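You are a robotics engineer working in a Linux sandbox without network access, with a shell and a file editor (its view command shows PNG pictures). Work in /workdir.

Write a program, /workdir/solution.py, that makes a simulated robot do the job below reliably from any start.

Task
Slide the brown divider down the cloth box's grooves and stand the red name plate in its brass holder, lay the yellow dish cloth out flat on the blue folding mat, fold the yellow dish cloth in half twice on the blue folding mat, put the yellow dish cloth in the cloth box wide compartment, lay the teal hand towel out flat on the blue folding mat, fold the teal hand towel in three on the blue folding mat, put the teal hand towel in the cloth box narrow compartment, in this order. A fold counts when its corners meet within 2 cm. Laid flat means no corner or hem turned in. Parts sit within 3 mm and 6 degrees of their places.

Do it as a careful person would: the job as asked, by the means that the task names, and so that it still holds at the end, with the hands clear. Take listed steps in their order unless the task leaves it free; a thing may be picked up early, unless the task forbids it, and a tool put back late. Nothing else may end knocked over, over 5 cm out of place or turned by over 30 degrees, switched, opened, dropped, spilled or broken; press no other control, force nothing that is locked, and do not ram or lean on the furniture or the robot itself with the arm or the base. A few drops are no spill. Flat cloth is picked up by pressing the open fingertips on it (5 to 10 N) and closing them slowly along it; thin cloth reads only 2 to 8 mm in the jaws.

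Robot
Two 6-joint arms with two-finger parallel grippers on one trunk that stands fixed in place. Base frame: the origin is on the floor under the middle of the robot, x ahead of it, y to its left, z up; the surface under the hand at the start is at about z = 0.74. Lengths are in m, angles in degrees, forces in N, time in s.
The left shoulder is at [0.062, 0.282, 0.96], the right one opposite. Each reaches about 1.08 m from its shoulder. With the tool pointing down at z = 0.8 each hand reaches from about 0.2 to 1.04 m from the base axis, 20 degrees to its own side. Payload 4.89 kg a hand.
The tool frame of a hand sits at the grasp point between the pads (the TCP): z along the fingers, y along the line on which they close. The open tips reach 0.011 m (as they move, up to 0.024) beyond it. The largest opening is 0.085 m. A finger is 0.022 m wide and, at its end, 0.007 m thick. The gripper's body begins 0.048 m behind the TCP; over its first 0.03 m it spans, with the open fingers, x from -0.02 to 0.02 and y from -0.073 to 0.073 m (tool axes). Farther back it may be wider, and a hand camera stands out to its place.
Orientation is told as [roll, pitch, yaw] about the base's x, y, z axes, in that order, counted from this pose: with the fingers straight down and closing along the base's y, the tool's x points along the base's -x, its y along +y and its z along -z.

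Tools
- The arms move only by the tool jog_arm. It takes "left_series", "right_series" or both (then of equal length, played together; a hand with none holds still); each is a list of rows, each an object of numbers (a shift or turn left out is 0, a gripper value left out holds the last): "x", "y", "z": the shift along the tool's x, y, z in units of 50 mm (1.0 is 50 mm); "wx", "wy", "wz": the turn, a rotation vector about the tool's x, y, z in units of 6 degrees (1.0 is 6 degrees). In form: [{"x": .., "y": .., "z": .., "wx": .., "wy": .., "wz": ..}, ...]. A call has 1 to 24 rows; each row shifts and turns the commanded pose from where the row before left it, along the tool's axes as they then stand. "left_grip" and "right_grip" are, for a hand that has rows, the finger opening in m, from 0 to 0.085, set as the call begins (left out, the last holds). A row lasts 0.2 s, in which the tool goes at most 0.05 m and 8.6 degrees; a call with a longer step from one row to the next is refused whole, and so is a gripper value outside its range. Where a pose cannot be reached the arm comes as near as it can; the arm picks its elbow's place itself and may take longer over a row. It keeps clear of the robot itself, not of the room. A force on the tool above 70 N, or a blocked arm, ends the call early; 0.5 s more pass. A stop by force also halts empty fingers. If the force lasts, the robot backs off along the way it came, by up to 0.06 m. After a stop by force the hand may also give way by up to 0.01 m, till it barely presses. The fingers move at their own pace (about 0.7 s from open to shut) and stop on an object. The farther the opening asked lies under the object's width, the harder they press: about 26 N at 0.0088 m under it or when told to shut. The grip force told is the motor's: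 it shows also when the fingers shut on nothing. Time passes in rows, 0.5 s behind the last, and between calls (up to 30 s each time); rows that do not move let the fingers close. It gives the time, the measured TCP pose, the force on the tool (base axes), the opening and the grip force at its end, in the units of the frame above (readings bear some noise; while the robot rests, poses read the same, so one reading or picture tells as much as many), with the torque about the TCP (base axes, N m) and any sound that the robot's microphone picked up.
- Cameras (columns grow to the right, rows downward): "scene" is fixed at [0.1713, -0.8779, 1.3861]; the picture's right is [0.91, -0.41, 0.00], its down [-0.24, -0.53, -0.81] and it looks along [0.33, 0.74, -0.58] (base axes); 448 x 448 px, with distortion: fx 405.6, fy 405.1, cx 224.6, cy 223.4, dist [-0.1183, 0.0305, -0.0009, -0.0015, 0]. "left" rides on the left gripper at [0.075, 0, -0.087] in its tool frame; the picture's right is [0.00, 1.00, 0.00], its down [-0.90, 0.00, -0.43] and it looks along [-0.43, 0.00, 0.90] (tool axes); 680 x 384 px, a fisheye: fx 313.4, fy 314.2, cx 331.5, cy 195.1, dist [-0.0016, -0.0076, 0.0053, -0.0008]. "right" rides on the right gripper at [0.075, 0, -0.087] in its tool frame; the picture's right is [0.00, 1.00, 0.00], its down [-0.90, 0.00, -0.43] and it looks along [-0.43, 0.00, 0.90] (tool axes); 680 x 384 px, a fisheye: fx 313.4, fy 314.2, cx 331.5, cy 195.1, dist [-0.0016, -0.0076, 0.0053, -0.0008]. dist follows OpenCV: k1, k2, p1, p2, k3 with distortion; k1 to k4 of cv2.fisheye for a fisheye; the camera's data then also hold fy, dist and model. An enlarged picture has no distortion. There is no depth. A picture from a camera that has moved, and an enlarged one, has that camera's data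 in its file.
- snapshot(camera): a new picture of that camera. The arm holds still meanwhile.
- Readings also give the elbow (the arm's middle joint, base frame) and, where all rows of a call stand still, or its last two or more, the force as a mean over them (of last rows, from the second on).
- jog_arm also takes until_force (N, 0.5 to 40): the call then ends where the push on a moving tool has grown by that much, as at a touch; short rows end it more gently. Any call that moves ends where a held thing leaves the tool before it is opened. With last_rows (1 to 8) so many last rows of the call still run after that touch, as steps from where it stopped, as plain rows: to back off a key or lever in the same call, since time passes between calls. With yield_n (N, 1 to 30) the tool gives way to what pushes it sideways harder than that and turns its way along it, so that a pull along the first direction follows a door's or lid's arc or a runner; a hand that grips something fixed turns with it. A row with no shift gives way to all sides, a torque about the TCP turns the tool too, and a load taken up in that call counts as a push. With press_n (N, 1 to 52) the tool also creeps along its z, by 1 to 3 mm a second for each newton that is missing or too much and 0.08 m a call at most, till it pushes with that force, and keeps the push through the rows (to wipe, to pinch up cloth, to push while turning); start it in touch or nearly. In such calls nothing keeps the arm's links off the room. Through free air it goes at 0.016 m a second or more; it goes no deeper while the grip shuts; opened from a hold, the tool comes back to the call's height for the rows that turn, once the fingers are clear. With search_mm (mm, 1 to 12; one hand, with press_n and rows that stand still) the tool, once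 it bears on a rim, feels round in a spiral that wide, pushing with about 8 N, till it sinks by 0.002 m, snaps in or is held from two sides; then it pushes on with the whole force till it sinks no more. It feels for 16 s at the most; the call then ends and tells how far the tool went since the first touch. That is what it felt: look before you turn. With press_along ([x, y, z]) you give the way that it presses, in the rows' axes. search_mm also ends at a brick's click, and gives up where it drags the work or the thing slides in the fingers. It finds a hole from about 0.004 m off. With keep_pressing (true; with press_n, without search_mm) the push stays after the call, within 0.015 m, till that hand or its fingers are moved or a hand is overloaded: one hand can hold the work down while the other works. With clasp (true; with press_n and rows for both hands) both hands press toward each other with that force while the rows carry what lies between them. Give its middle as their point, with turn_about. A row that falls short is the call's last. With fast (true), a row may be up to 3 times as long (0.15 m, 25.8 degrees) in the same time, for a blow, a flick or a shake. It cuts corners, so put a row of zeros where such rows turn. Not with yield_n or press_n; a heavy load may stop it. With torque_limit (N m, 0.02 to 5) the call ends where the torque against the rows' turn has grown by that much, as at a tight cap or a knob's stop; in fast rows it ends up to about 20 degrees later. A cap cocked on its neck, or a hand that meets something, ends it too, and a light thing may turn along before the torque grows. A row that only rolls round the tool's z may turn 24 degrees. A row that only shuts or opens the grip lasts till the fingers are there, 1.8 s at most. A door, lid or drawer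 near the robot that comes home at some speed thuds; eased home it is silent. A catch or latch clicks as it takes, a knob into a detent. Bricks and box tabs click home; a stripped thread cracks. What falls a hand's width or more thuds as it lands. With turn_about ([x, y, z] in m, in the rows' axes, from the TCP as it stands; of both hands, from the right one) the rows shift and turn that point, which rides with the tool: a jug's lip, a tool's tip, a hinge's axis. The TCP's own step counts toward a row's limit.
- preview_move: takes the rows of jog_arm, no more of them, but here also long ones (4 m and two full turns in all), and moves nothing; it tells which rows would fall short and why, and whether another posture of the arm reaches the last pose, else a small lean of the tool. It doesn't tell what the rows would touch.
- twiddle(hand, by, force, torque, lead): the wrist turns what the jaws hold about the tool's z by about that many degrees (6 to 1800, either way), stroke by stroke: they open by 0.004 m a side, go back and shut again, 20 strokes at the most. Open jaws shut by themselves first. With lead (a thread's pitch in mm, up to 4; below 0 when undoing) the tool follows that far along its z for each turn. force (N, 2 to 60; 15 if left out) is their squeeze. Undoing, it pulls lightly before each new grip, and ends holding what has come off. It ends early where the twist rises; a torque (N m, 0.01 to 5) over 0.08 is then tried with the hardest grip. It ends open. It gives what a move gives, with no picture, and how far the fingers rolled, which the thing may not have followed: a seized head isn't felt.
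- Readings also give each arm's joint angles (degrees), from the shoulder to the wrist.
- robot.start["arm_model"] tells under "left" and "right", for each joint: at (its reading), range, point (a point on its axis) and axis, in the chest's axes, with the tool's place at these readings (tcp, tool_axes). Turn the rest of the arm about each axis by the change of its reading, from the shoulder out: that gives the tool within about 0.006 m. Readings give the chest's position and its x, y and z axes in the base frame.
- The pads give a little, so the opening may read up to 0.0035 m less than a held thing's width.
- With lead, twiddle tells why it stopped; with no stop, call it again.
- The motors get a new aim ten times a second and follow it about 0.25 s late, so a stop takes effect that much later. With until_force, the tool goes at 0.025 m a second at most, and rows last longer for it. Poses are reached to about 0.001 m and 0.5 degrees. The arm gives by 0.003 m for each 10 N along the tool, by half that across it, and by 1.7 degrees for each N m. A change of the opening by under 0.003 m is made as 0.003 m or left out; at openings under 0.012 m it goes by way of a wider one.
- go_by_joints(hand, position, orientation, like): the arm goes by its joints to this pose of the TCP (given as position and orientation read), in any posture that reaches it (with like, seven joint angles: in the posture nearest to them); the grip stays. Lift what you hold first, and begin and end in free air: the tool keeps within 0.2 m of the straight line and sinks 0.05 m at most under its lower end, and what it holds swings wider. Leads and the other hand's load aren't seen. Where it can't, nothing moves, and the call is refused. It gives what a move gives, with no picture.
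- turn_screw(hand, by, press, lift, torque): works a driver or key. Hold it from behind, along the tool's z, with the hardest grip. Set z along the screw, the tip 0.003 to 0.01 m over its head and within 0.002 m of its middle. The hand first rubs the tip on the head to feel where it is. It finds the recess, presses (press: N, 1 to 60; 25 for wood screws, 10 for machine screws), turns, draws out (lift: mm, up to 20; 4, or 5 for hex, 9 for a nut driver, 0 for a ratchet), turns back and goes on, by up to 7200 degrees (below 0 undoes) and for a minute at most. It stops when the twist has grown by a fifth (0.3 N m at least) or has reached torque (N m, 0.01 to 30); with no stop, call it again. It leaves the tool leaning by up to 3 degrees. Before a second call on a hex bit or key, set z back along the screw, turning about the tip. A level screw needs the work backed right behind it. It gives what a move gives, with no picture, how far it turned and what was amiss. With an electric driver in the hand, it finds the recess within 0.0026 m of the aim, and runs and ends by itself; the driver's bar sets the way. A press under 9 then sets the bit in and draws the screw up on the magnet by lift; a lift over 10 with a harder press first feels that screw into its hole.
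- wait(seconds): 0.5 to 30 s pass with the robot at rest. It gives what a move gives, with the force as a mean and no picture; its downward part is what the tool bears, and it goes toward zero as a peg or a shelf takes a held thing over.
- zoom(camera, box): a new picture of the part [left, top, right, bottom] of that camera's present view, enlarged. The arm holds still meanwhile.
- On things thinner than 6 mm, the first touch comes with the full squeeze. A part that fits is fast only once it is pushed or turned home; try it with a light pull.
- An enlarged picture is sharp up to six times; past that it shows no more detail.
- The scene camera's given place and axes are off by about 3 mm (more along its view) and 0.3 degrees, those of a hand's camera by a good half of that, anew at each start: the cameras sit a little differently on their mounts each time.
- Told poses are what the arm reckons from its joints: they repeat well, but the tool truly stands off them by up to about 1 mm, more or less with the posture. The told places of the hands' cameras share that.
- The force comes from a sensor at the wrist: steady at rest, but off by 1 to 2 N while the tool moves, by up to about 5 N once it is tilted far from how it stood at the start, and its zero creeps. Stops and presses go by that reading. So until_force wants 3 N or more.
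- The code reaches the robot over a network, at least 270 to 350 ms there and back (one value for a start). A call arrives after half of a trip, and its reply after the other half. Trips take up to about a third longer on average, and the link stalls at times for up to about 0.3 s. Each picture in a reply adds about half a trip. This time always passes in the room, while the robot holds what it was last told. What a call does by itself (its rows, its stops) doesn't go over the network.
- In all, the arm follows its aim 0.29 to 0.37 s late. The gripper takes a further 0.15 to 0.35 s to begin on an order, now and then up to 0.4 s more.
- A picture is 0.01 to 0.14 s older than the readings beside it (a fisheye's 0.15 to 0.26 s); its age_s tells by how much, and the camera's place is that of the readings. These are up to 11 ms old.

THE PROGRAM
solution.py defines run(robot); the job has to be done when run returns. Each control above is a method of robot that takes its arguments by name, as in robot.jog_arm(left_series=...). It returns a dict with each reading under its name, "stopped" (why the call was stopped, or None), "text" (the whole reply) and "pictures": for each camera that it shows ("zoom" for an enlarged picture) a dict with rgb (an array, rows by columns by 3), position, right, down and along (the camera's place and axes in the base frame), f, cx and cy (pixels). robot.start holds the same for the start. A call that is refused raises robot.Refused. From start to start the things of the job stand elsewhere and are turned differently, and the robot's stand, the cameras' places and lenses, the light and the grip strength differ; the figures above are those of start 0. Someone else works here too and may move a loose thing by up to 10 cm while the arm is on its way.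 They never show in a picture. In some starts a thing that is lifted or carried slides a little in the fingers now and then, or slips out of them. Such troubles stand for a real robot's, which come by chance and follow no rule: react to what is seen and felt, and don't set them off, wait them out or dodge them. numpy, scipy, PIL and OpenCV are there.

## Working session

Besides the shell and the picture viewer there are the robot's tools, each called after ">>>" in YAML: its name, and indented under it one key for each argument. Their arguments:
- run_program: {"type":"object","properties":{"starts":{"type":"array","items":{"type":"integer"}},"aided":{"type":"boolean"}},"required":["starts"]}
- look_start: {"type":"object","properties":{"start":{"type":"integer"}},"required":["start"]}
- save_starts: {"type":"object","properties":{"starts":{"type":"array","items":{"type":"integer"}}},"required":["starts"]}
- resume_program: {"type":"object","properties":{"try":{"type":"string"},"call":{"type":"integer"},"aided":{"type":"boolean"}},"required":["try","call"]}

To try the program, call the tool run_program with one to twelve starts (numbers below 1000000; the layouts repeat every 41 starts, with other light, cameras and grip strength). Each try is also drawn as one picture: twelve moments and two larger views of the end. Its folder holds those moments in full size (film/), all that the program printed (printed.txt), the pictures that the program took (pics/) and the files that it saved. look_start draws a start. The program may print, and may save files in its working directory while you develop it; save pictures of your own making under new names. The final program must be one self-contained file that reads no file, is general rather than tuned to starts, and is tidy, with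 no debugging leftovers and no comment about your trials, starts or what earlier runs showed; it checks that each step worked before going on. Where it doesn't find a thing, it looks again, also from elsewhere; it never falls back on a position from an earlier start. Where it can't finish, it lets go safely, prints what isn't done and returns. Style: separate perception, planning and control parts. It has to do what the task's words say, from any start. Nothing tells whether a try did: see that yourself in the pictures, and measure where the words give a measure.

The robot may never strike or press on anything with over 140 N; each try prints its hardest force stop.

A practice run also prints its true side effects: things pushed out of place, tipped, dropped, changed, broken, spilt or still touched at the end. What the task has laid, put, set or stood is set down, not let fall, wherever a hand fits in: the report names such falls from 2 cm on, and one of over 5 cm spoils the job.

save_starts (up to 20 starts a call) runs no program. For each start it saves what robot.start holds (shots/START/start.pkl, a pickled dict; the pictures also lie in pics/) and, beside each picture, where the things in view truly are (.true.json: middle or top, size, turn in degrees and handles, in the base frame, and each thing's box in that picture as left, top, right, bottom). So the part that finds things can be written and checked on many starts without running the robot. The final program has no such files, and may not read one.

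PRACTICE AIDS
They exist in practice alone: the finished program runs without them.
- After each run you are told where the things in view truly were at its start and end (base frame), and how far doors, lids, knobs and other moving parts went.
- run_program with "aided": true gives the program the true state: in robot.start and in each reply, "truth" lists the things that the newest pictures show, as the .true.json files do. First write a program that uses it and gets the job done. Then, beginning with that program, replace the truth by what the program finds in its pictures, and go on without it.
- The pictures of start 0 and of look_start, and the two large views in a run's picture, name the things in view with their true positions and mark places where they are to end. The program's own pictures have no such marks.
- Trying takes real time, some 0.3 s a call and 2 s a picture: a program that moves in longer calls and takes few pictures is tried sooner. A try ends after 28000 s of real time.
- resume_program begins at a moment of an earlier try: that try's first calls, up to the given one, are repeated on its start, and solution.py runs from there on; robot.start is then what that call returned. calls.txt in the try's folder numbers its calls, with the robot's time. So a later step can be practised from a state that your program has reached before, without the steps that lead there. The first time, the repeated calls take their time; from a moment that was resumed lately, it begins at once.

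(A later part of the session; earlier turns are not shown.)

```bash
cd /workdir && ls && wc -l src/* && cat dev/_keys.py | tail -3 | cut -c1-300
```

```text
__pycache__
dev
pics
runs
shots
solution.py
src
start0
   190 src/00_head.py
   134 src/10_camera.py
    57 src/11_edges.py
    53 src/12_mat.py
   183 src/13_parts.py
   228 src/16_cloth.py
   222 src/20_plan_arm.py
   116 src/22_plan_parts.py
   271 src/26_plan_cloth.py
   139 src/30_control.py
    78 src/31_part_hands.py
   124 src/32_cloth_hands.py
    90 src/40_bench.py
    88 src/41_job_parts.py
   182 src/42_job_cloth.py
    25 src/50_run.py
  2180 total
KEYS={5776: 0, 7025: 1, 5884: 2, 5928: 3, 6696: 4, 6715: 5, 5510: 6, 5273: 7, 5525: 8, 5455: 9, 5631: 10, 5011: 11}
MODES='YYYYYYTTDTDT';LIMIT=560
```

>>> run_program:
  starts: [0,2,4,7,11,17,1,5,18,20,21,22]
  aided: true

```text
start 0: the program ran to its end; ended at 380 s after 187 calls; force stops 0; side effects: none; picture: runs/068_start0/film.png
truly, at the start (base frame, m): brown divider middle [0.751, -0.1, 0.768], turned -98.0 degrees; red name plate middle [0.81, -0.108, 0.781], turned -98.0 degrees; yellow dish cloth middle [0.49, 0.266, 0.76], its own corners [[0.451, 0.293, 0.741], [0.48, 0.198, 0.747], [0.558, 0.242, 0.741], [0.505, 0.369, 0.741]], 23% lying open; blue folding mat top [0.52, -0.03, 0.742], turned -90.0 degrees; cloth box wide compartment top [0.587, -0.38, 0.746], turned -90.0 degrees; teal hand towel middle [0.691, 0.291, 0.754], its own corners [[0.685, 0.426, 0.741], [0.767, 0.296, 0.741], [0.752, 0.17, 0.747], [0.609, 0.3, 0.741]], 43% lying open; cloth box narrow compartment top [0.433, -0.38, 0.746], turned -90.0 degrees; cloth box middle [0.535, -0.38, 0.758], turned -90.0 degrees; slotted rest middle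 [0.781, -0.104, 0.749], turned -98.0 degrees
truly, at the end (base frame, m): brown divider middle [0.751, -0.1, 0.768], turned -98.0 degrees; red name plate middle [0.81, -0.108, 0.781], turned -98.0 degrees; yellow dish cloth middle [0.579, -0.409, 0.752], its own corners [[0.62, -0.326, 0.755], [0.643, -0.367, 0.747], [0.644, -0.332, 0.76], [0.644, -0.331, 0.759]], 26% lying open; blue folding mat top [0.52, -0.03, 0.742], turned -90.0 degrees; cloth box wide compartment top [0.587, -0.38, 0.746], turned -90.0 degrees; teal hand towel middle [0.691, 0.291, 0.754], its own corners [[0.685, 0.426, 0.741], [0.767, 0.296, 0.741], [0.752, 0.17, 0.747], [0.609, 0.3, 0.741]], 43% lying open; cloth box narrow compartment top [0.433, -0.38, 0.746], turned -90.0 degrees; cloth box middle [0.535, -0.38, 0.758], turned -90.0 degrees; slotted rest middle [0.781, -0.104, 0.749], turned -98.0 degrees
DONE

start 2: the program ran to its end; ended at 592 s after 273 calls; force stops 0; side effects: none; picture: runs/068_start2/film.png
truly, at the start (base frame, m): brown divider middle [0.935, -0.202, 0.768], turned -84.0 degrees; red name plate middle [0.994, -0.196, 0.781], turned -84.0 degrees; yellow dish cloth middle [0.603, 0.25, 0.759], its own corners [[0.589, 0.253, 0.741], [0.593, 0.186, 0.741], [0.683, 0.245, 0.741], [0.572, 0.336, 0.741]], 21% lying open; blue folding mat top [0.67, -0.08, 0.742], turned -90.0 degrees; cloth box wide compartment top [0.738, -0.43, 0.746], turned -90.0 degrees; teal hand towel middle [0.812, 0.205, 0.752], its own corners [[0.891, 0.285, 0.773], [0.884, 0.178, 0.741], [0.848, 0.086, 0.743], [0.694, 0.232, 0.742]], 44% lying open; cloth box narrow compartment top [0.584, -0.43, 0.746], turned -90.0 degrees; cloth box middle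 [0.685, -0.43, 0.758], turned -90.0 degrees
truly, at the end (base frame, m): brown divider middle [0.935, -0.202, 0.768], turned -84.0 degrees; red name plate middle [0.994, -0.196, 0.781], turned -84.0 degrees; yellow dish cloth middle [0.734, -0.439, 0.751], its own corners [[0.792, -0.352, 0.75], [0.777, -0.355, 0.747], [0.795, -0.389, 0.758], [0.792, -0.374, 0.762]], 28% lying open; blue folding mat top [0.67, -0.08, 0.742], turned -90.0 degrees; cloth box wide compartment top [0.738, -0.43, 0.746], turned -90.0 degrees; teal hand towel middle [0.812, 0.205, 0.752], its own corners [[0.891, 0.285, 0.773], [0.884, 0.178, 0.741], [0.846, 0.086, 0.743], [0.694, 0.232, 0.742]], 44% lying open; cloth box narrow compartment top [0.584, -0.43, 0.746], turned -90.0 degrees; cloth box middle [0.685, -0.43, 0.758], turned -90.0 degrees; slotted rest middle [0.964, -0.199, 0.749], turned -84.0 degrees
truly, parts that move: broom cupboard door turns from 0 (shut) to 108 (open) degrees: 0 at the start, 0 to 0 on the way, 0 at the end
FAILED

start 4: the program ran to its end; ended at 740 s after 334 calls; force stops 0; side effects: none; picture: runs/068_start4/film.png
truly, at the start (base frame, m): brown divider middle [0.798, -0.131, 0.768], turned -82.0 degrees; red name plate middle [0.857, -0.123, 0.781], turned -82.0 degrees; yellow dish cloth middle [0.527, 0.236, 0.76], its own corners [[0.515, 0.248, 0.741], [0.494, 0.167, 0.745], [0.604, 0.223, 0.741], [0.523, 0.333, 0.741]], 21% lying open; blue folding mat top [0.57, -0.03, 0.742], turned -90.0 degrees; cloth box wide compartment top [0.637, -0.38, 0.746], turned -90.0 degrees; teal hand towel middle [0.749, 0.27, 0.755], its own corners [[0.778, 0.363, 0.764], [0.818, 0.284, 0.741], [0.819, 0.158,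 0.744], [0.644, 0.248, 0.741]], 41% lying open; cloth box narrow compartment top [0.483, -0.38, 0.746], turned -90.0 degrees; cloth box middle [0.585, -0.38, 0.758], turned -90.0 degrees; slotted rest middle [0.828, -0.127, 0.749], turned -82.0 degrees
truly, at the end (base frame, m): brown divider middle [0.798, -0.131, 0.768], turned -82.0 degrees; red name plate middle [0.857, -0.123, 0.781], turned -82.0 degrees; yellow dish cloth middle [0.639, -0.395, 0.75], its own corners [[0.726, -0.361, 0.752], [0.689, -0.336, 0.759], [0.703, -0.32, 0.751], [0.702, -0.321, 0.748]], 29% lying open; blue folding mat top [0.57, -0.03, 0.742], turned -90.0 degrees; cloth box wide compartment top [0.638, -0.38, 0.746], turned -90.0 degrees; teal hand towel middle [0.754, 0.269, 0.753], its own corners [[0.778, 0.362, 0.764], [0.818, 0.284, 0.741], [0.819, 0.157, 0.742], [0.662, 0.231, 0.743]], 37% lying open; cloth box narrow compartment top [0.484, -0.38, 0.746], turned -90.0 degrees; cloth box middle [0.585, -0.38, 0.758], turned -90.0 degrees; slotted rest middle [0.828, -0.127, 0.749], turned -82.0 degrees
FAILED

start 7: the program ran to its end; ended at 361 s after 181 calls; force stops 0; side effects: none; picture: runs/068_start7/film.png
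truly, at the start (base frame, m): brown divider middle [0.764, -0.137, 0.768], turned -82.0 degrees; red name plate middle [0.823, -0.129, 0.781], turned -82.0 degrees; yellow dish cloth middle [0.465, 0.197, 0.76], its own corners [[0.442, 0.217, 0.741], [0.45, 0.134, 0.741], [0.519, 0.186, 0.741], [0.449, 0.303, 0.741]], 25% lying open; blue folding mat top [0.52, -0.08, 0.742], turned -90.0 degrees; cloth box wide compartment top [0.587, -0.43, 0.746], turned -90.0 degrees; teal hand towel middle [0.685, 0.207, 0.754], its own corners [[0.764, 0.254, 0.779], [0.758, 0.172, 0.741], [0.714, 0.081, 0.743], [0.553, 0.208, 0.741]], 45% lying open; cloth box narrow compartment top [0.433, -0.43, 0.746], turned -90.0 degrees; cloth box middle [0.535, -0.43, 0.758], turned -90.0 degrees; slotted rest middle [0.794, -0.133, 0.749], turned -82.0 degrees
truly, at the end (base frame, m): brown divider middle [0.764, -0.137, 0.768], turned -82.0 degrees; red name plate middle [0.823, -0.129, 0.781], turned -82.0 degrees; yellow dish cloth middle [0.591, -0.455, 0.75], its own corners [[0.654, -0.374, 0.761], [0.657, -0.4, 0.751], [0.661, -0.402, 0.752], [0.653, -0.375, 0.755]], 28% lying open; blue folding mat top [0.52, -0.08, 0.742], turned -90.0 degrees; cloth box wide compartment top [0.588, -0.43, 0.746], turned -90.0 degrees; teal hand towel middle [0.685, 0.207, 0.754], its own corners [[0.764, 0.254, 0.779], [0.758, 0.172, 0.741], [0.714, 0.081, 0.743], [0.553, 0.208, 0.741]], 45% lying open; cloth box narrow compartment top [0.434, -0.43, 0.746], turned -90.0 degrees; cloth box middle [0.535, -0.43, 0.758], turned -90.0 degrees; slotted rest middle [0.794, -0.133, 0.749], turned -82.0 degrees
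DONE

start 11: the program ran to its end; ended at 520 s after 246 calls; force stops 0; side effects: none; picture: runs/068_start11/film.png
truly, at the start (base frame, m): brown divider middle [0.748, -0.207, 0.768], turned -78.0 degrees; red name plate middle [0.806, -0.194, 0.781], turned -78.0 degrees; yellow dish cloth middle [0.46, 0.256, 0.76], its own corners [[0.436, 0.268, 0.741], [0.45, 0.186, 0.751], [0.528, 0.235, 0.741], [0.434, 0.342, 0.741]], 24% lying open; blue folding mat top [0.52, -0.08, 0.742], turned -90.0 degrees; cloth box wide compartment top [0.588, -0.43, 0.746], turned -90.0 degrees; teal hand towel middle [0.665, 0.227, 0.752], its own corners [[0.716, 0.356, 0.741], [0.744, 0.214, 0.741], [0.709, 0.107, 0.743], [0.533, 0.205, 0.743]], 51% lying open; cloth box narrow compartment top [0.434, -0.43, 0.746], turned -90.0 degrees; cloth box middle [0.535, -0.43, 0.758], turned -90.0 degrees; slotted rest middle [0.777, -0.2, 0.749], turned -78.0 degrees
truly, at the end (base frame, m): brown divider middle [0.748, -0.207, 0.768], turned -78.0 degrees; red name plate middle [0.806, -0.194, 0.781], turned -78.0 degrees; yellow dish cloth middle [0.585, -0.457, 0.751], its own corners [[0.659, -0.406, 0.758], [0.652, -0.389, 0.758], [0.665, -0.392, 0.748], [0.63, -0.387, 0.755]], 27% lying open; blue folding mat top [0.52, -0.08, 0.742], turned -90.0 degrees; cloth box wide compartment top [0.588, -0.43, 0.746], turned -90.0 degrees; teal hand towel middle [0.671, 0.226, 0.75], its own corners [[0.716, 0.356, 0.741], [0.744, 0.214, 0.741], [0.734, 0.115, 0.741], [0.536, 0.193, 0.744]], 52% lying open; cloth box narrow compartment top [0.434, -0.43, 0.746], turned -90.0 degrees; cloth box middle [0.535, -0.43, 0.758], turned -90.0 degrees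; slotted rest middle [0.777, -0.2, 0.749], turned -78.0 degrees
truly, parts that move: broom cupboard door turns from 0 (shut) to 108 (open) degrees: 0 at the start, 0 to 0 on the way, 0 at the end
DONE

start 17: the program ran to its end; ended at 339 s after 159 calls; force stops 0; side effects: none; picture: runs/068_start17/film.png
truly, at the start (base frame, m): brown divider middle [0.89, -0.248, 0.768], turned -91.0 degrees; red name plate middle [0.95, -0.248, 0.781], turned -91.0 degrees; yellow dish cloth middle [0.609, 0.177, 0.758], its own corners [[0.587, 0.185, 0.741], [0.597, 0.119, 0.741], [0.644, 0.171, 0.741], [0.604, 0.275, 0.742]], 25% lying open; blue folding mat top [0.67, -0.13, 0.742], turned -90.0 degrees; cloth box wide compartment top [0.737, -0.48, 0.746], turned -90.0 degrees; teal hand towel middle [0.86, 0.166, 0.755], its own corners [[0.894, 0.255, 0.765], [0.931, 0.177, 0.741], [0.938, 0.064, 0.741], [0.764, 0.152, 0.741]], 38% lying open; cloth box narrow compartment top [0.583, -0.48, 0.746], turned -90.0 degrees; cloth box middle [0.685, -0.48, 0.758], turned -90.0 degrees
truly, at the end (base frame, m): brown divider middle [0.89, -0.248, 0.768], turned -91.0 degrees; red name plate middle [0.95, -0.248, 0.781], turned -91.0 degrees; yellow dish cloth middle [0.738, -0.505, 0.75], its own corners [[0.8, -0.433, 0.749], [0.802, -0.431, 0.756], [0.8, -0.443, 0.765], [0.797, -0.434, 0.747]], 26% lying open; blue folding mat top [0.67, -0.13, 0.742], turned -90.0 degrees; cloth box wide compartment top [0.738, -0.48, 0.746], turned -90.0 degrees; teal hand towel middle [0.86, 0.166, 0.755], its own corners [[0.894, 0.255, 0.765], [0.931, 0.177, 0.741], [0.938, 0.064, 0.741], [0.764, 0.152, 0.741]], 38% lying open; cloth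 box narrow compartment top [0.584, -0.48, 0.746], turned -90.0 degrees; cloth box middle [0.685, -0.48, 0.758], turned -90.0 degrees; slotted rest middle [0.92, -0.248, 0.749], turned -91.0 degrees
truly, parts that move: broom cupboard door turns from 0 (shut) to 108 (open) degrees: 0 at the start, 0 to 0 on the way, 0 at the end
DONE

start 1: the program ran to its end; ended at 234 s after 174 calls; force stops 0; side effects: linen oshibori is still touched; picture: runs/068_start1/film.png
truly, at the start (base frame, m): brown divider middle [0.774, -0.19, 0.768], turned -85.0 degrees; red name plate middle [0.833, -0.185, 0.781], turned -85.0 degrees; yellow dish cloth middle [0.484, 0.157, 0.757], its own corners [[0.466, 0.166, 0.741], [0.444, 0.1, 0.743], [0.569, 0.157, 0.741], [0.481, 0.259, 0.741]], 23% lying open; blue folding mat top [0.52, -0.13, 0.742], turned -90.0 degrees; cloth box wide compartment top [0.587, -0.48, 0.746], turned -90.0 degrees; teal hand towel middle [0.7, 0.173, 0.756], its own corners [[0.721, 0.269, 0.759], [0.763, 0.196, 0.741], [0.786, 0.088, 0.741], [0.601, 0.127, 0.742]], 38% lying open; cloth box narrow compartment top [0.433, -0.48, 0.746], turned -90.0 degrees; cloth box middle [0.535, -0.48, 0.758], turned -90.0 degrees; slotted rest middle [0.804, -0.187, 0.749], turned -85.0 degrees
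truly, at the end (base frame, m): brown divider middle [0.774, -0.19, 0.768], turned -85.0 degrees; red name plate middle [0.833, -0.185, 0.781], turned -85.0 degrees; yellow dish cloth middle [0.484, 0.157, 0.757], its own corners [[0.466, 0.166, 0.741], [0.444, 0.1, 0.743], [0.569, 0.157, 0.741], [0.481, 0.259, 0.741]], 23% lying open; blue folding mat top [0.52, -0.13, 0.742], turned -90.0 degrees; cloth box wide compartment top [0.587, -0.48, 0.746], turned -90.0 degrees; teal hand towel middle [0.502, -0.135, 0.746], its own corners [[0.621, -0.01, 0.743], [0.612, -0.256, 0.743], [0.409, -0.261, 0.757], [0.387, -0.026, 0.743]], 88% lying open; cloth box narrow compartment top [0.433, -0.48, 0.746], turned -90.0 degrees; cloth box middle [0.535, -0.48, 0.758], turned -90.0 degrees; slotted rest middle [0.804, -0.187, 0.749], turned -85.0 degrees
truly, parts that move: broom cupboard door turns from 0 (shut) to 108 (open) degrees: 0 at the start, 0 to 0 on the way, 0 at the end
FAILED the teal hand towel offers no edge to take it by

start 5: the program ran to its end; ended at 722 s after 351 calls; force stops 0; side effects: none; picture: runs/068_start5/film.png
truly, at the start (base frame, m): brown divider middle [0.912, -0.01, 0.768], turned -105.0 degrees; red name plate middle [0.97, -0.026, 0.781], turned -105.0 degrees; yellow dish cloth middle [0.588, 0.305, 0.759], its own corners [[0.575, 0.319, 0.741], [0.546, 0.243, 0.743], [0.653, 0.286, 0.741], [0.567, 0.398, 0.741]], 23% lying open; blue folding mat top [0.67, 0.02, 0.742], turned -90.0 degrees; cloth box wide compartment top [0.738, -0.33, 0.746], turned -90.0 degrees; teal hand towel middle [0.805, 0.332, 0.752], its own corners [[0.843, 0.42, 0.762], [0.876, 0.336, 0.741], [0.869, 0.218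, 0.743], [0.71, 0.331, 0.742]], 40% lying open; cloth box narrow compartment top [0.584, -0.33, 0.746], turned -90.0 degrees; cloth box middle [0.685, -0.33, 0.758], turned -90.0 degrees; slotted rest middle [0.941, -0.018, 0.749], turned -105.0 degrees
truly, at the end (base frame, m): brown divider middle [0.912, -0.01, 0.768], turned -105.0 degrees; red name plate middle [0.97, -0.026, 0.781], turned -105.0 degrees; yellow dish cloth middle [0.588, 0.305, 0.759], its own corners [[0.575, 0.319, 0.741], [0.546, 0.243, 0.743], [0.653, 0.286, 0.741], [0.567, 0.398, 0.741]], 23% lying open; blue folding mat top [0.67, 0.02, 0.742], turned -90.0 degrees; cloth box wide compartment top [0.738, -0.33, 0.746], turned -90.0 degrees; teal hand towel middle [0.642, 0.027, 0.75], its own corners [[0.677, 0.12, 0.765], [0.623, 0.061, 0.76], [0.699, -0.072, 0.746], [0.668, -0.033, 0.743]], 43% lying open; cloth box narrow compartment top [0.584, -0.33, 0.746], turned -90.0 degrees; cloth box middle [0.685, -0.33, 0.758], turned -90.0 degrees; slotted rest middle [0.941, -0.018, 0.749], turned -105.0 degrees
FAILED

start 18: the program ran to its end; ended at 595 s after 325 calls; force stops 0; side effects: none; picture: runs/068_start18/film.png
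truly, at the start (base frame, m): brown divider middle [0.846, -0.174, 0.768], turned -94.0 degrees; red name plate middle [0.906, -0.178, 0.781], turned -94.0 degrees; yellow dish cloth middle [0.569, 0.204, 0.758], its own corners [[0.551, 0.215, 0.741], [0.54, 0.143, 0.741], [0.623, 0.192, 0.741], [0.545, 0.296, 0.741]], 23% lying open; blue folding mat top [0.62, -0.08, 0.742], turned -90.0 degrees; cloth box wide compartment top [0.687, -0.43, 0.746], turned -90.0 degrees; teal hand towel middle [0.805, 0.199, 0.751], its own corners [[0.78, 0.335, 0.741], [0.88, 0.223, 0.741], [0.889, 0.097, 0.746], [0.702, 0.154, 0.742]], 47% lying open; cloth box narrow compartment top [0.533, -0.43, 0.746], turned -90.0 degrees; cloth box middle [0.635, -0.43, 0.758], turned -90.0 degrees; slotted rest middle [0.876, -0.176, 0.749], turned -94.0 degrees
truly, at the end (base frame, m): brown divider middle [0.593, -0.43, 0.768], turned -90.0 degrees; red name plate middle [0.911, -0.178, 0.781], turned -94.0 degrees; yellow dish cloth middle [0.569, 0.204, 0.758], its own corners [[0.551, 0.215, 0.741], [0.54, 0.143, 0.741], [0.623, 0.192, 0.741], [0.545, 0.296, 0.741]], 23% lying open; blue folding mat top [0.62, -0.08, 0.742], turned -90.0 degrees; cloth box wide compartment top [0.687, -0.43, 0.746], turned -90.0 degrees; teal hand towel middle [0.616, -0.095, 0.743], its own corners [[0.493, 0.027, 0.744], [0.492, -0.218, 0.747], [0.739, -0.219, 0.743], [0.736, 0.025, 0.743]], 100% lying open; cloth box narrow compartment top [0.533, -0.43, 0.746], turned -90.0 degrees; slotted rest middle [0.881, -0.176, 0.749], turned -94.0 degrees; cloth box middle [0.634, -0.43, 0.758], turned -90.0 degrees
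truly, parts that move: number thirty-four staff locker door turns from 0 (shut) to 92 (open) degrees: 0 at the start, 0 to 0 on the way, 0 at the end
FAILED

start 20: the program ran to its end; ended at 587 s after 259 calls; force stops 0; side effects: none; picture: runs/068_start20/film.png
truly, at the start (base frame, m): brown divider middle [0.917, -0.104, 0.768], turned -72.0 degrees; red name plate middle [0.974, -0.085, 0.781], turned -72.0 degrees; yellow dish cloth middle [0.633, 0.374, 0.758], its own corners [[0.606, 0.379, 0.741], [0.613, 0.308, 0.741], [0.703, 0.37, 0.741], [0.589, 0.466, 0.743]], 26% lying open; blue folding mat top [0.67, 0.02, 0.742], turned -90.0 degrees; cloth box wide compartment top [0.737, -0.33, 0.746], turned -90.0 degrees; teal hand towel middle [0.85, 0.324, 0.752], its own corners [[0.9, 0.445, 0.741], [0.919, 0.304, 0.741], [0.915, 0.216, 0.746], [0.754, 0.264, 0.741]], 44% lying open; cloth box narrow compartment top [0.583, -0.33, 0.746], turned -90.0 degrees; cloth box middle [0.685, -0.33, 0.758], turned -90.0 degrees
truly, at the end (base frame, m): brown divider middle [0.917, -0.104, 0.768], turned -72.0 degrees; red name plate middle [0.974, -0.085, 0.781], turned -72.0 degrees; yellow dish cloth middle [0.633, 0.374, 0.758], its own corners [[0.606, 0.379, 0.741], [0.613, 0.308, 0.741], [0.703, 0.37, 0.741], [0.589, 0.466, 0.743]], 26% lying open; blue folding mat top [0.67, 0.02, 0.742], turned -90.0 degrees; cloth box wide compartment top [0.737, -0.33, 0.746], turned -90.0 degrees; teal hand towel middle [0.631, -0.014, 0.744], its own corners [[0.723, -0.155, 0.755], [0.773, 0.079, 0.752], [0.535, 0.128, 0.743], [0.509, -0.112, 0.743]], 97% lying open; cloth box narrow compartment top [0.583, -0.33, 0.746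], turned -90.0 degrees; cloth box middle [0.685, -0.33, 0.758], turned -90.0 degrees
FAILED

start 21: the program ran to its end; ended at 627 s after 296 calls; force stops 0; side effects: none; picture: runs/068_start21/film.png
truly, at the start (base frame, m): brown divider middle [0.78, -0.033, 0.768], turned -90.0 degrees; red name plate middle [0.84, -0.033, 0.781], turned -90.0 degrees; yellow dish cloth middle [0.522, 0.34, 0.757], its own corners [[0.492, 0.355, 0.741], [0.485, 0.281, 0.741], [0.568, 0.328, 0.741], [0.506, 0.43, 0.741]], 29% lying open; blue folding mat top [0.57, -0.03, 0.742], turned -90.0 degrees; cloth box wide compartment top [0.637, -0.38, 0.746], turned -90.0 degrees; teal hand towel middle [0.748, 0.253, 0.753], its own corners [[0.824, 0.313, 0.769], [0.819, 0.217, 0.741], [0.785, 0.134, 0.758], [0.616, 0.248, 0.741]], 46% lying open; cloth box narrow compartment top [0.483, -0.38, 0.746], turned -90.0 degrees; cloth box middle [0.585, -0.38, 0.758], turned -90.0 degrees; slotted rest middle [0.81, -0.033, 0.749], turned -90.0 degrees
truly, at the end (base frame, m): brown divider middle [0.545, -0.38, 0.768], turned -90.0 degrees; red name plate middle [0.842, -0.033, 0.781], turned -90.0 degrees; yellow dish cloth middle [0.522, 0.34, 0.757], its own corners [[0.492, 0.355, 0.741], [0.485, 0.281, 0.741], [0.568, 0.328, 0.741], [0.506, 0.43, 0.741]], 29% lying open; blue folding mat top [0.57, -0.03, 0.742], turned -90.0 degrees; cloth box wide compartment top [0.638, -0.38, 0.746], turned -90.0 degrees; teal hand towel middle [0.646, -0.056, 0.749], its own corners [[0.577, -0.199, 0.743], [0.64, -0.127, 0.744], [0.704, 0.084, 0.75], [0.55, 0.044, 0.747]], 60% lying open; cloth box narrow compartment top [0.484, -0.38, 0.746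], turned -90.0 degrees; slotted rest middle [0.812, -0.033, 0.749], turned -90.0 degrees; cloth box middle [0.585, -0.38, 0.758], turned -90.0 degrees
truly, parts that move: number thirty-four staff locker door turns from 0 (shut) to 92 (open) degrees: 0 at the start, 0 to 0 on the way, 0 at the end
FAILED

start 22: the program ran to its end; ended at 586 s after 304 calls; force stops 0; side effects: none; picture: runs/068_start22/film.png
truly, at the start (base frame, m): brown divider middle [0.738, -0.037, 0.768], turned -93.0 degrees; red name plate middle [0.798, -0.039, 0.781], turned -93.0 degrees; yellow dish cloth middle [0.486, 0.346, 0.758], its own corners [[0.46, 0.336, 0.741], [0.485, 0.278, 0.744], [0.562, 0.336, 0.741], [0.442, 0.438, 0.745]], 27% lying open; blue folding mat top [0.52, -0.03, 0.742], turned -90.0 degrees; cloth box wide compartment top [0.587, -0.38, 0.746], turned -90.0 degrees; teal hand towel middle [0.693, 0.253, 0.752], its own corners [[0.65, 0.385, 0.741], [0.769, 0.288, 0.741], [0.795, 0.16, 0.747], [0.593, 0.2, 0.741]], 48% lying open; cloth box narrow compartment top [0.433, -0.38, 0.746], turned -90.0 degrees; cloth box middle [0.535, -0.38, 0.758], turned -90.0 degrees
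truly, at the end (base frame, m): brown divider middle [0.738, -0.037, 0.768], turned -93.0 degrees; red name plate middle [0.798, -0.039, 0.781], turned -93.0 degrees; yellow dish cloth middle [0.486, 0.346, 0.758], its own corners [[0.46, 0.336, 0.741], [0.485, 0.278, 0.744], [0.562, 0.336, 0.741], [0.442, 0.438, 0.745]], 27% lying open; blue folding mat top [0.52, -0.03, 0.742], turned -90.0 degrees; cloth box wide compartment top [0.587, -0.38, 0.746], turned -90.0 degrees; teal hand towel middle [0.532, -0.067, 0.744], its own corners [[0.648, 0.062, 0.743], [0.407, 0.033, 0.743], [0.424, -0.201, 0.743], [0.658, -0.161, 0.747]], 96% lying open; cloth box narrow compartment top [0.433, -0.38, 0.746], turned -90.0 degrees; slotted rest middle [0.768, -0.038, 0.749], turned -93.0 degrees; cloth box middle [0.535, -0.38, 0.758], turned -90.0 degrees
FAILED
```

```bash
cd /workdir && cat src/00_head.py src/26_plan_cloth.py
```

```text
"""Fit the cloth box with its divider and name plate, then flatten, fold and stow two cloths.

Parts: geometry, perception (pictures -> things), planning (things -> poses),
control (poses -> robot calls) and the job, which looks, acts and checks.
Lengths are in metres, angles in degrees, all in the base frame.
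"""
from dataclasses import dataclass, field, replace
from itertools import combinations, product, takewhile

import cv2
import numpy as np
from scipy import ndimage
from scipy.optimize import least_squares, minimize
from scipy.spatial.transform import Rotation

HANDS = ("left", "right")
SIDE = {"left": 1.0, "right": -1.0}
OTHER = {"left": "right", "right": "left"}

TABLE_Z = 0.740
MAT_Z = TABLE_Z + 0.002
BOX_FLOOR_Z = TABLE_Z + 0.006
TIP_REACH = 0.024                     # shut fingertips beyond the TCP
FINGER_HALF_WIDTH = 0.011
FINGERTIP = 0.007                     # thickness of a finger's end
WIDE_OPEN = 0.085
CAMERA_MOUNT = np.array([0.075, 0.0, -0.087])
CAMERA_TILT = 25.5
CAMERA_CLEAR_ROWS = 232               # picture rows that the fingers never cover


class StepFailed(Exception):
    """A step of the job could not be finished."""


# =============================================================================
# Geometry
# =============================================================================

TOOL_DOWN = np.diag([-1.0, 1.0, -1.0])


def unit(v):
    v = np.asarray(v, float)
    return v / max(np.linalg.norm(v), 1e-9)


def distance(a, b):
    return float(np.linalg.norm(np.subtract(a, b)))


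def direction(degrees):
    return np.array([np.cos(np.radians(degrees)), np.sin(np.radians(degrees))])


def bearing(v):
    return float(np.degrees(np.arctan2(v[1], v[0])))


def left_of(v):
    return np.array([-v[1], v[0]])


def turned(v, degrees):
    return np.linalg.norm(v) * direction(bearing(v) + degrees)


def wrap(angle, around=0.0, period=360.0):
    return (angle - around + period / 2) % period + around - period / 2


def at_height(xy, z):
    xy = np.asarray(xy, float)[..., :2]
    return np.concatenate([xy, np.full(xy.shape[:-1] + (1,), z)], axis=-1)


def ramp(value, zero, one):
    """0 at `zero`, 1 at `one`, linear in between."""
    return float(np.clip((value - zero) / (one - zero), 0.0, 1.0))


def crossing(first, second):
    """Where two lines, each a point and a direction, meet."""
    normals = np.array([left_of(first[1]), left_of(second[1])])
    return np.linalg.lstsq(normals, [normals[0] @ first[0], normals[1] @ second[0]], rcond=None)[0]


def outside(outline, points):
    """How far each point lies outside an outline (negative: inside)."""
    return np.array([-cv2.pointPolygonTest(np.float32(outline), tuple(map(float, point)), True) for point in points])


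def rotation(vector):
    return cv2.Rodrigues(np.radians(np.asarray(vector, float)))[0]


def leaning(lean):
    """The rotation that tips the vertical toward the level vector `lean` (degrees)."""
    return rotation([-lean[1], lean[0], 0.0])


@dataclass
class Pose:
    """A hand's pose: where its shut fingertips are, where its camera faces, how its wrist leans."""
    tip: np.ndarray
    yaw: float
    lean: np.ndarray = field(default_factory=lambda: np.zeros(2))
    opening: float = 0.0

    @classmethod
    def from_tool(cls, tcp, axes):
        up = -axes[:, 2]
        lean = unit(up[:2]) * np.degrees(np.arccos(np.clip(up[2], -1, 1)))
        upright = leaning(lean).T @ axes @ TOOL_DOWN
        return cls(tcp + TIP_REACH * axes[:, 2], bearing(upright[:, 0]), lean)

    @property
    def axes(self):
        return leaning(self.lean) @ rotation([0.0, 0.0, self.yaw]) @ TOOL_DOWN

    @property
    def tcp(self):
        return self.tip - TIP_REACH * self.axes[:, 2]

    def shifted(self, xy=(0.0, 0.0), z=0.0):
        return replace(self, tip=self.tip + [xy[0], xy[1], z])

    def at(self, z):
        return replace(self, tip=at_height(self.tip, z))

    def toward(self, other, share):
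        return Pose(self.tip + share * (other.tip - self.tip),
                    self.yaw + share * (other.yaw - self.yaw),
                    self.lean + share * (other.lean - self.lean), other.opening)


@dataclass
class Rect:
    """A level rectangle; size[0] runs along `yaw`."""
    centre: np.ndarray
    size: np.ndarray
    yaw: float

    @classmethod
    def around(cls, points):
        """The smallest rectangle round the points, its first axis nearest to the base's x."""
        centre, size, angle = cv2.minAreaRect(np.float32(points))
        yaw = wrap(angle, period=90.0)
        swapped = round((angle - yaw) / 90.0) % 2
        return cls(np.array(centre), np.array(size[::-1] if swapped else size), yaw)

    @property
    def axes(self):
        return np.array([direction(self.yaw), direction(self.yaw + 90.0)])

    def world(self, local):
        return self.centre + np.asarray(local, float) @ self.axes

    def local(self, world):
        return (np.asarray(world, float)[..., :2] - self.centre) @ self.axes.T

    def corners(self, margin=0.0):
        """Counter-clockwise, from the near right one."""
        return self.world(np.array([[-1, -1], [1, -1], [1, 1], [-1, 1]]) * (self.size / 2 + margin))

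    def overhang(self, points):
        """How far each point lies outside (negative: inside)."""
        return np.max(np.abs(self.local(points)) - self.size / 2, axis=-1)


@dataclass
class Frame:
    """Where a rigid thing is: its middle, and its axes as columns."""
    centre: np.ndarray
    axes: np.ndarray

    def world(self, local):
        return self.centre + np.asarray(local, float) @ self.axes.T

    def local(self, world):
        return (np.asarray(world, float) - self.centre) @ self.axes

    def moved(self, shift=(0.0, 0.0, 0.0), turn=(0.0, 0.0, 0.0)):
        """Shifted along its own axes and turned about them."""
        return Frame(self.world(shift), self.axes @ rotation(turn))

    def raised(self, z):
        return Frame(self.centre + [0.0, 0.0, z], self.axes)


# =============================================================================
# Planning: cloth
# =============================================================================

LAYER = 0.0013                        # thickness of one layer of cloth
PINCH_OPENING, CLASP_OPENING, GATHERED = 0.048, 0.046, 0.013
CORNER_BITE, CREASE_BITE = 0.035, 0.022
CORNER_INSET = FINGER_HALF_WIDTH + 0.005
CURL = 0.018                          # so much of a pinched hem stands up once it is let go
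CLASPED = 0.011                       # so much of a clasped hem is in the jaws
LAYING_LEAN = 25.0
LEAST_PINCH_GAP = 0.10


@dataclass
class Pinch:
    """The fingertips gather a ridge of cloth at `point` as they shut along `across`.

    From an edge, the inner finger stays where it is and the outer one sweeps all layers up against it.
    """
    point: np.ndarray
    across: np.ndarray
    opening: float = PINCH_OPENING
    layers: int = 1
    from_edge: bool = False

    @classmethod
    def at_edge(cls, edge, inward, bite=CORNER_BITE, layers=1):
        return cls(edge + (bite - 0.005) * inward, inward, bite + 0.008, layers, from_edge=True)

    @property
    def yaw(self):
        return bearing(self.across) + 90.0

    @property
    def poses(self):
        """The hand with open fingers and with shut ones."""
        shut = replace(self.held(self.point, self.layers * LAYER), opening=GATHERED)
        if not self.from_edge:
            return [replace(shut, opening=self.opening), shut]
        lean = -np.degrees(0.0007 * self.layers / self.opening) * self.across      # so that the outer fingertip reaches the mat
        opened = replace(shut.shifted((0.005 - self.opening / 2) * self.across), opening=self.opening, lean=lean)
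        return [opened, replace(shut, lean=lean - 2.2 * self.across)]

    def touches(self, outline):
        """Whether an open finger would come down on what lies within the outline."""
        middle = self.poses[0].tip[:2]
        return outside(outline, [middle + way * (self.opening + FINGERTIP) / 2 * self.across for way in (1, -1)]).min() < 0.015

    def held(self, xy, height, turn=0.0, lean=(0.0, 0.0)):
        return Pose(at_height(xy, MAT_Z + height), self.yaw + turn, np.array(lean))


def vertex_pinch(vertex, toward):
    """A pinch at a vertex, across the leg that points most nearly toward a place."""
    if not 68.0 < vertex.angle < 125.0:
        return Pinch.at_edge(vertex.point, vertex.inward)
    way = int(np.argmax([leg @ (toward - vertex.point) for leg in vertex.legs]))
    inset = CORNER_INSET + 0.01 * ramp(vertex.angle, 88.0, 68.0)
    return Pinch.at_edge(vertex.point + inset * vertex.legs[way], left_of(vertex.legs[way]) * (1, -1)[way])


def opening_pairs(cloth, shape):
    """Pairs of pinches by which the lifted cloth should fall more open, as (merit, pinches)."""
    options = []
    count = len(shape.outline)
    for vertex, way in product(shape.vertices, (1, -1)):
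        steps = shape.edge_end(vertex, way)
        end = (vertex.index + way * steps) % count
        rim = shape.rim.take(vertex.index + way * np.arange(min(steps, 80)), mode="wrap")
        hem = vertex.cornerness * (0.4 + 0.6 * ramp(np.median(rim), 0.014, 0.006))
        length = distance(vertex.point, shape.outline[end])
        if length > cloth.side + 0.015:
            continue
        mates = [v for v in shape.vertices if abs(wrap(v.index - end, period=count)) < 8]
        if mates:
            merit = hem * (1.0 + 2.0 * ramp(length, 0.1, cloth.side) + mates[0].cornerness)
            mate = vertex_pinch(mates[0], vertex.point)
        else:
            end = (end - way * 20) % count
            merit = hem * (1.0 + 2.0 * ramp(length - 0.02, 0.1, cloth.side))
            mate = Pinch.at_edge(shape.outline[end], shape.inward[end])
        options.append((merit, [vertex_pinch(vertex, shape.outline[end]), mate]))
    for first, second in combinations(shape.vertices, 2):
        length = distance(first.point, second.point)
        merit = sum(0.4 * v.cornerness + 0.15 * ramp(v.blunt, 0.005, 0.002) for v in (first, second))
        merit += 0.4 * ramp(length, 0.1, 0.3)
        if length < cloth.side + 0.015:
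            merit += 1.2 * first.cornerness * second.cornerness
        options.append((merit, [vertex_pinch(first, second.point), vertex_pinch(second, first.point)]))
    return options


def hem_pairs(cloth, shape):
    """Pairs of pinches at the ends of each side of a cloth that lies mostly open, as (merit, pinches)."""
    corners = [min(shape.vertices, key=lambda v: distance(v.point, corner) - 0.03 * v.cornerness + 4 * v.blunt)
               for corner in shape.bounds.corners()]
    options = []
    for first, second in zip(corners, corners[1:] + corners[:1]):
        merit = 3.0 * ramp(distance(first.point, second.point), 0.7 * cloth.side, 0.97 * cloth.side)
        merit += first.cornerness + second.cornerness + 0.3 * abs(unit(first.point - second.point)[1])
        options.append((merit, [vertex_pinch(first, second.point), vertex_pinch(second, first.point)]))
    return options


def triangle_pairs(cloth, shape):
    """For a cloth folded along a diagonal: an end of the fold, and the upper of the two corners opposite it."""
    first, second = max(combinations(shape.vertices, 2), key=lambda pair: distance(pair[0].point, pair[1].point))
    if distance(first.point, second.point) < 1.1 * cloth.side:
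        return []
    options = []
    for apex, end in product(shape.vertices, (first, second)):
        if min(distance(apex.point, first.point), distance(apex.point, second.point)) > 0.6 * cloth.side:
            upper = Pinch(apex.point + (PINCH_OPENING / 2 + 0.016) * apex.inward, apex.inward, layers=2)
            options.append((4.5 * apex.cornerness, [upper, vertex_pinch(end, apex.point)]))
    return options


def lifting_options(cloth, shape, one_handed, keep_off):
    """Sets of one or two pinches to lift a cloth by and lay it down more open, the most promising first."""
    if shape.area > 0.66 * cloth.side ** 2:
        pairs = hem_pairs(cloth, shape)
    else:
        pairs = opening_pairs(cloth, shape) + triangle_pairs(cloth, shape)
    options = [(merit, pinches) for merit, pinches in pairs
               if distance(pinches[0].point, pinches[1].point) >= LEAST_PINCH_GAP and not one_handed]
    options += [(0.5 * vertex.cornerness + 0.1 * ramp(vertex.blunt, 0.005, 0.002), [Pinch.at_edge(vertex.point, vertex.inward)])
                for vertex in shape.vertices]
    return [pinches for _, pinches in sorted(options, key=lambda option: -option[0])
            if keep_off is None or not any(pinch.touches(keep_off) for pinch in pinches)]


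def vault(pose, xy, z, lean=(0.0, 0.0)):
    """From the pose to a place, over a hump that keeps the held cloth slack."""
    goal = Pose(at_height(xy, z), pose.yaw, pose.lean + lean)
    return [pose.toward(goal, share).shifted(z=0.3 * distance(pose.tip[:2], xy)) for share in (0.36, 0.64)] + [goal]


def uncurling_track(pose, way, goal, back=0.075):
    """Clasp the hem that stands up at the pose, take it back till it is bent the other way, and lay it on the goal."""
    clasp = [replace(pose, opening=CLASP_OPENING), replace(pose, opening=GATHERED)]
    bent = vault(pose, pose.tip[:2] - back * way, MAT_Z + 0.025, LAYING_LEAN * way)
    return clasp + bent + vault(bent[-1], goal - CLASPED * way, pose.tip[2] + 0.005)


def landing_track(pose, way, onward=0.01, **uncurling):
    """Set a pinched hem down at the pose, then take the curl out of it and lay it that much farther on."""
    hem = pose.tip[:2] + CORNER_BITE * way
    return [pose] + uncurling_track(pose.shifted((CORNER_BITE - CURL - 0.002) * way, -0.001), way, hem + onward * way, **uncurling)


def dragging_track(cloth, pinch, site):
    """Let the cloth hang from one pinch, then draw it across the site with its hollow side up."""
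    turn = wrap(site.yaw - 90.0 - bearing(pinch.across), period=180.0)
    way = direction(bearing(pinch.across) + turn)
    places = [(-0.19, 1.27 * cloth.side), (-0.19, 1.1 * cloth.side), (0.08, 0.03), (0.11, 0.005)]
    *drawn, last = (pinch.held(site.world([-0.03, 0.0]) + along * way, height, turn) for along, height in places)
    return pinch.poses + [pinch.held(pinch.point, 0.18)] + drawn + landing_track(last, way)


def hanging_tracks(cloth, pinches, site):
    """Lift the cloth by two pinches till it hangs over the site, the hands side by side."""
    line = pinches[0].point - pinches[1].point
    middle = pinches[1].point + line / 2
    turn = wrap(site.yaw + 90.0 - bearing(line), period=180.0)
    height = cloth.side + 0.02
    tracks = []
    for pinch, sign in zip(pinches, (1, -1)):
        twist = turn + wrap(bearing(line) - pinch.yaw, period=180.0)
        track = pinch.poses
        for share, z in ((0.0, 0.08), (0.25, 0.2), (0.5, height), (0.75, height), (1.0, height)):
            xy = middle + share * (site.world([-0.03, 0.0]) - middle)
            xy = xy + sign * np.linalg.norm(line) / 2 * direction(bearing(line) + share * turn)
            track.append(pinch.held(xy, z, share * twist))
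        tracks.append(track)
    return tracks


def laying_path(cloth, pinches, hanging, site):
    """From hanging taut between the hands, draw the cloth down onto the site, the way that turns it over."""
    line = pinches[0].point - pinches[1].point
    way = np.copysign(1.0, -line[1] * left_of(line) @ sum(pinch.across for pinch in pinches))
    gap = distance(hanging["left"].tip, hanging["right"].tip) - 0.003
    middle = max(0.0, gap / 2 - 0.135)
    end = cloth.side / 2 - CORNER_BITE - 0.005
    profile = [(end - cloth.side - 0.015, cloth.side), (end - cloth.side - 0.005, cloth.side - 0.05), (end - 0.03, 0.024), (end, 0.005)]
    tracks = []
    for hand in HANDS:
        *drawn, last = (replace(hanging[hand], tip=at_height(site.world([way * x, middle + SIDE[hand] * gap / 2]), MAT_Z + z),
                                opening=0.0) for x, z in profile)
        tracks.append([within_reach(hand, pose, spare=0.008) for pose in drawn + landing_track(last, way * site.axes[0])])
    return [dict(zip(HANDS, poses)) for poses in zip(*tracks)]


def turned_in_flaps(cloth, shape):
    """Where a nearly flat cloth falls short of its square, as (how far, place on its outline, way out), corners first."""
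    square = shape.sheet.full_square(cloth.side)
    border = np.concatenate([np.linspace(start, end, 6)[:-1] for start, end in zip(square, np.roll(square, -1, axis=0))])
    flaps = []
    for count, point in enumerate(border):
        index = np.linalg.norm(shape.outline - point, axis=1).argmin()
        crease, corner = shape.outline[index], count % 5 == 0
        length, way = distance(point, crease), unit(point - crease)
        if length < 0.006 or way @ shape.inward[index] > 0.0:
            continue
        if corner:
            crease = crease + left_of(way) * np.clip(left_of(way) @ (square.mean(axis=0) - crease) / 14, -0.01, 0.01)
        flaps.append((length + corner, (length, crease, way)))
    return [flap for _, flap in sorted(flaps, key=lambda flap: -flap[0])]


def smoothing_track(length, crease, way):
    """Lay down a flap that stands up at the cloth's edge."""
    border = crease + length * way
    return uncurling_track(Pose(at_height(border - max(length, CURL) * way, MAT_Z + 0.004), bearing(way) + 90.0), way, border)


def flipping(shape, side, layers, short=0.0, onward=0.0, **uncurling):
    """Take a side by its corners and lay it over the cloth, so much short of the opposite side."""
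    sheet, tracks = shape.sheet, []
    for sign in (-1, 1):
        hem, far = (sheet.edge(k, end * (sheet.lengths[k % 4] / 2 - CORNER_INSET)) for k, end in ((side, sign), (side + 2, -sign)))
        pinch, way = Pinch.at_edge(hem, sheet.inward(side), layers=layers), unit(far - hem)
        landing = far - (short + onward + CORNER_BITE) * way
        ground = max(layers * LAYER, shape.height_near(landing + CURL * way) - 0.003)
        *over, last = vault(pinch.held(pinch.point, layers * LAYER), landing, MAT_Z + ground + layers * LAYER + 0.0035)
        tracks.append(pinch.poses + over + landing_track(last, way, onward, **uncurling))
    return tracks


def drawing_in(sheet, side, space):
    """Take a folded cloth by its crease, and draw it round and in over the box's wall, trailing behind the hand."""
    pinch = Pinch.at_edge(sheet.edge(side), sheet.inward(side), CREASE_BITE, 4)
    wall = space.size[1] / 2
    places = [(xy, 0.03) for xy in np.linspace(pinch.point, space.world([0.0, wall + 0.15]), 4)]
    places += [(space.world([0.0, y]), z) for y, z in ((wall + 0.09, 0.04), (wall + 0.03, 0.06), (wall - 0.03, 0.06),
                                                       (-0.055, 0.035), (-0.085, 0.02), (-0.082, 0.016))]
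    track, tail = pinch.poses, pinch.point + 0.06 * pinch.across
    for xy, z in places:
        tail = xy + 0.06 * unit(tail - xy)
        track.append(pinch.held(xy, z, wrap(bearing(tail - xy) - bearing(pinch.across))))
    return [track]


def lifting_in(sheet, side, space):
    """Take a folded strip by the crease along a long side, lift it over the wall and lay it down."""
    offsets = (-0.07, 0.07)
    pinches = [Pinch.at_edge(sheet.edge(side, offset), sheet.inward(side), CREASE_BITE, 3) for offset in offsets]
    turn = wrap(space.yaw - bearing(pinches[0].across), period=180.0)
    way = -direction(bearing(pinches[0].across) + turn)
    places = ((-0.035, 0.125), (-0.035, 0.062), (-0.005, 0.042), (0.012, 0.022))
    return [pinch.poses + [pinch.held(pinch.point + 0.02 * pinch.across, 0.125)]
            + [pinch.held(space.centre + offset * left_of(way) + x * way, z, turn) for x, z in places]
            for pinch, offset in zip(pinches, offsets)]


def unfolding_pinches(shape, loose_way):
    """Pinches of the top layer of a folded cloth, near its corners; first the one that lies farthest that way."""
    pinches = []
    for corner in sorted(shape.sheet.corners, key=lambda corner: -corner @ loose_way):
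        inward = unit(shape.centre - corner)
        pinches.append(Pinch(corner + 0.06 * inward, inward, layers=4 + round((shape.z - MAT_Z) / LAYER)))
    return pinches


def clearing_tracks(shape, site, goal, keep_off):
    """Tracks that each take the edge of a cloth away from the site, to the goal; the most urgent first."""
    depth = site.overhang(shape.outline)
    pinches = [Pinch.at_edge(shape.outline[k], shape.inward[k]) for k in np.argsort(depth)[::25]]
    return [pinch.poses + [pinch.held(pinch.point, 0.1), pinch.held((pinch.point + goal) / 2, 0.15), pinch.held(goal, 0.012)]
            for pinch in pinches if not pinch.touches(keep_off)]
```

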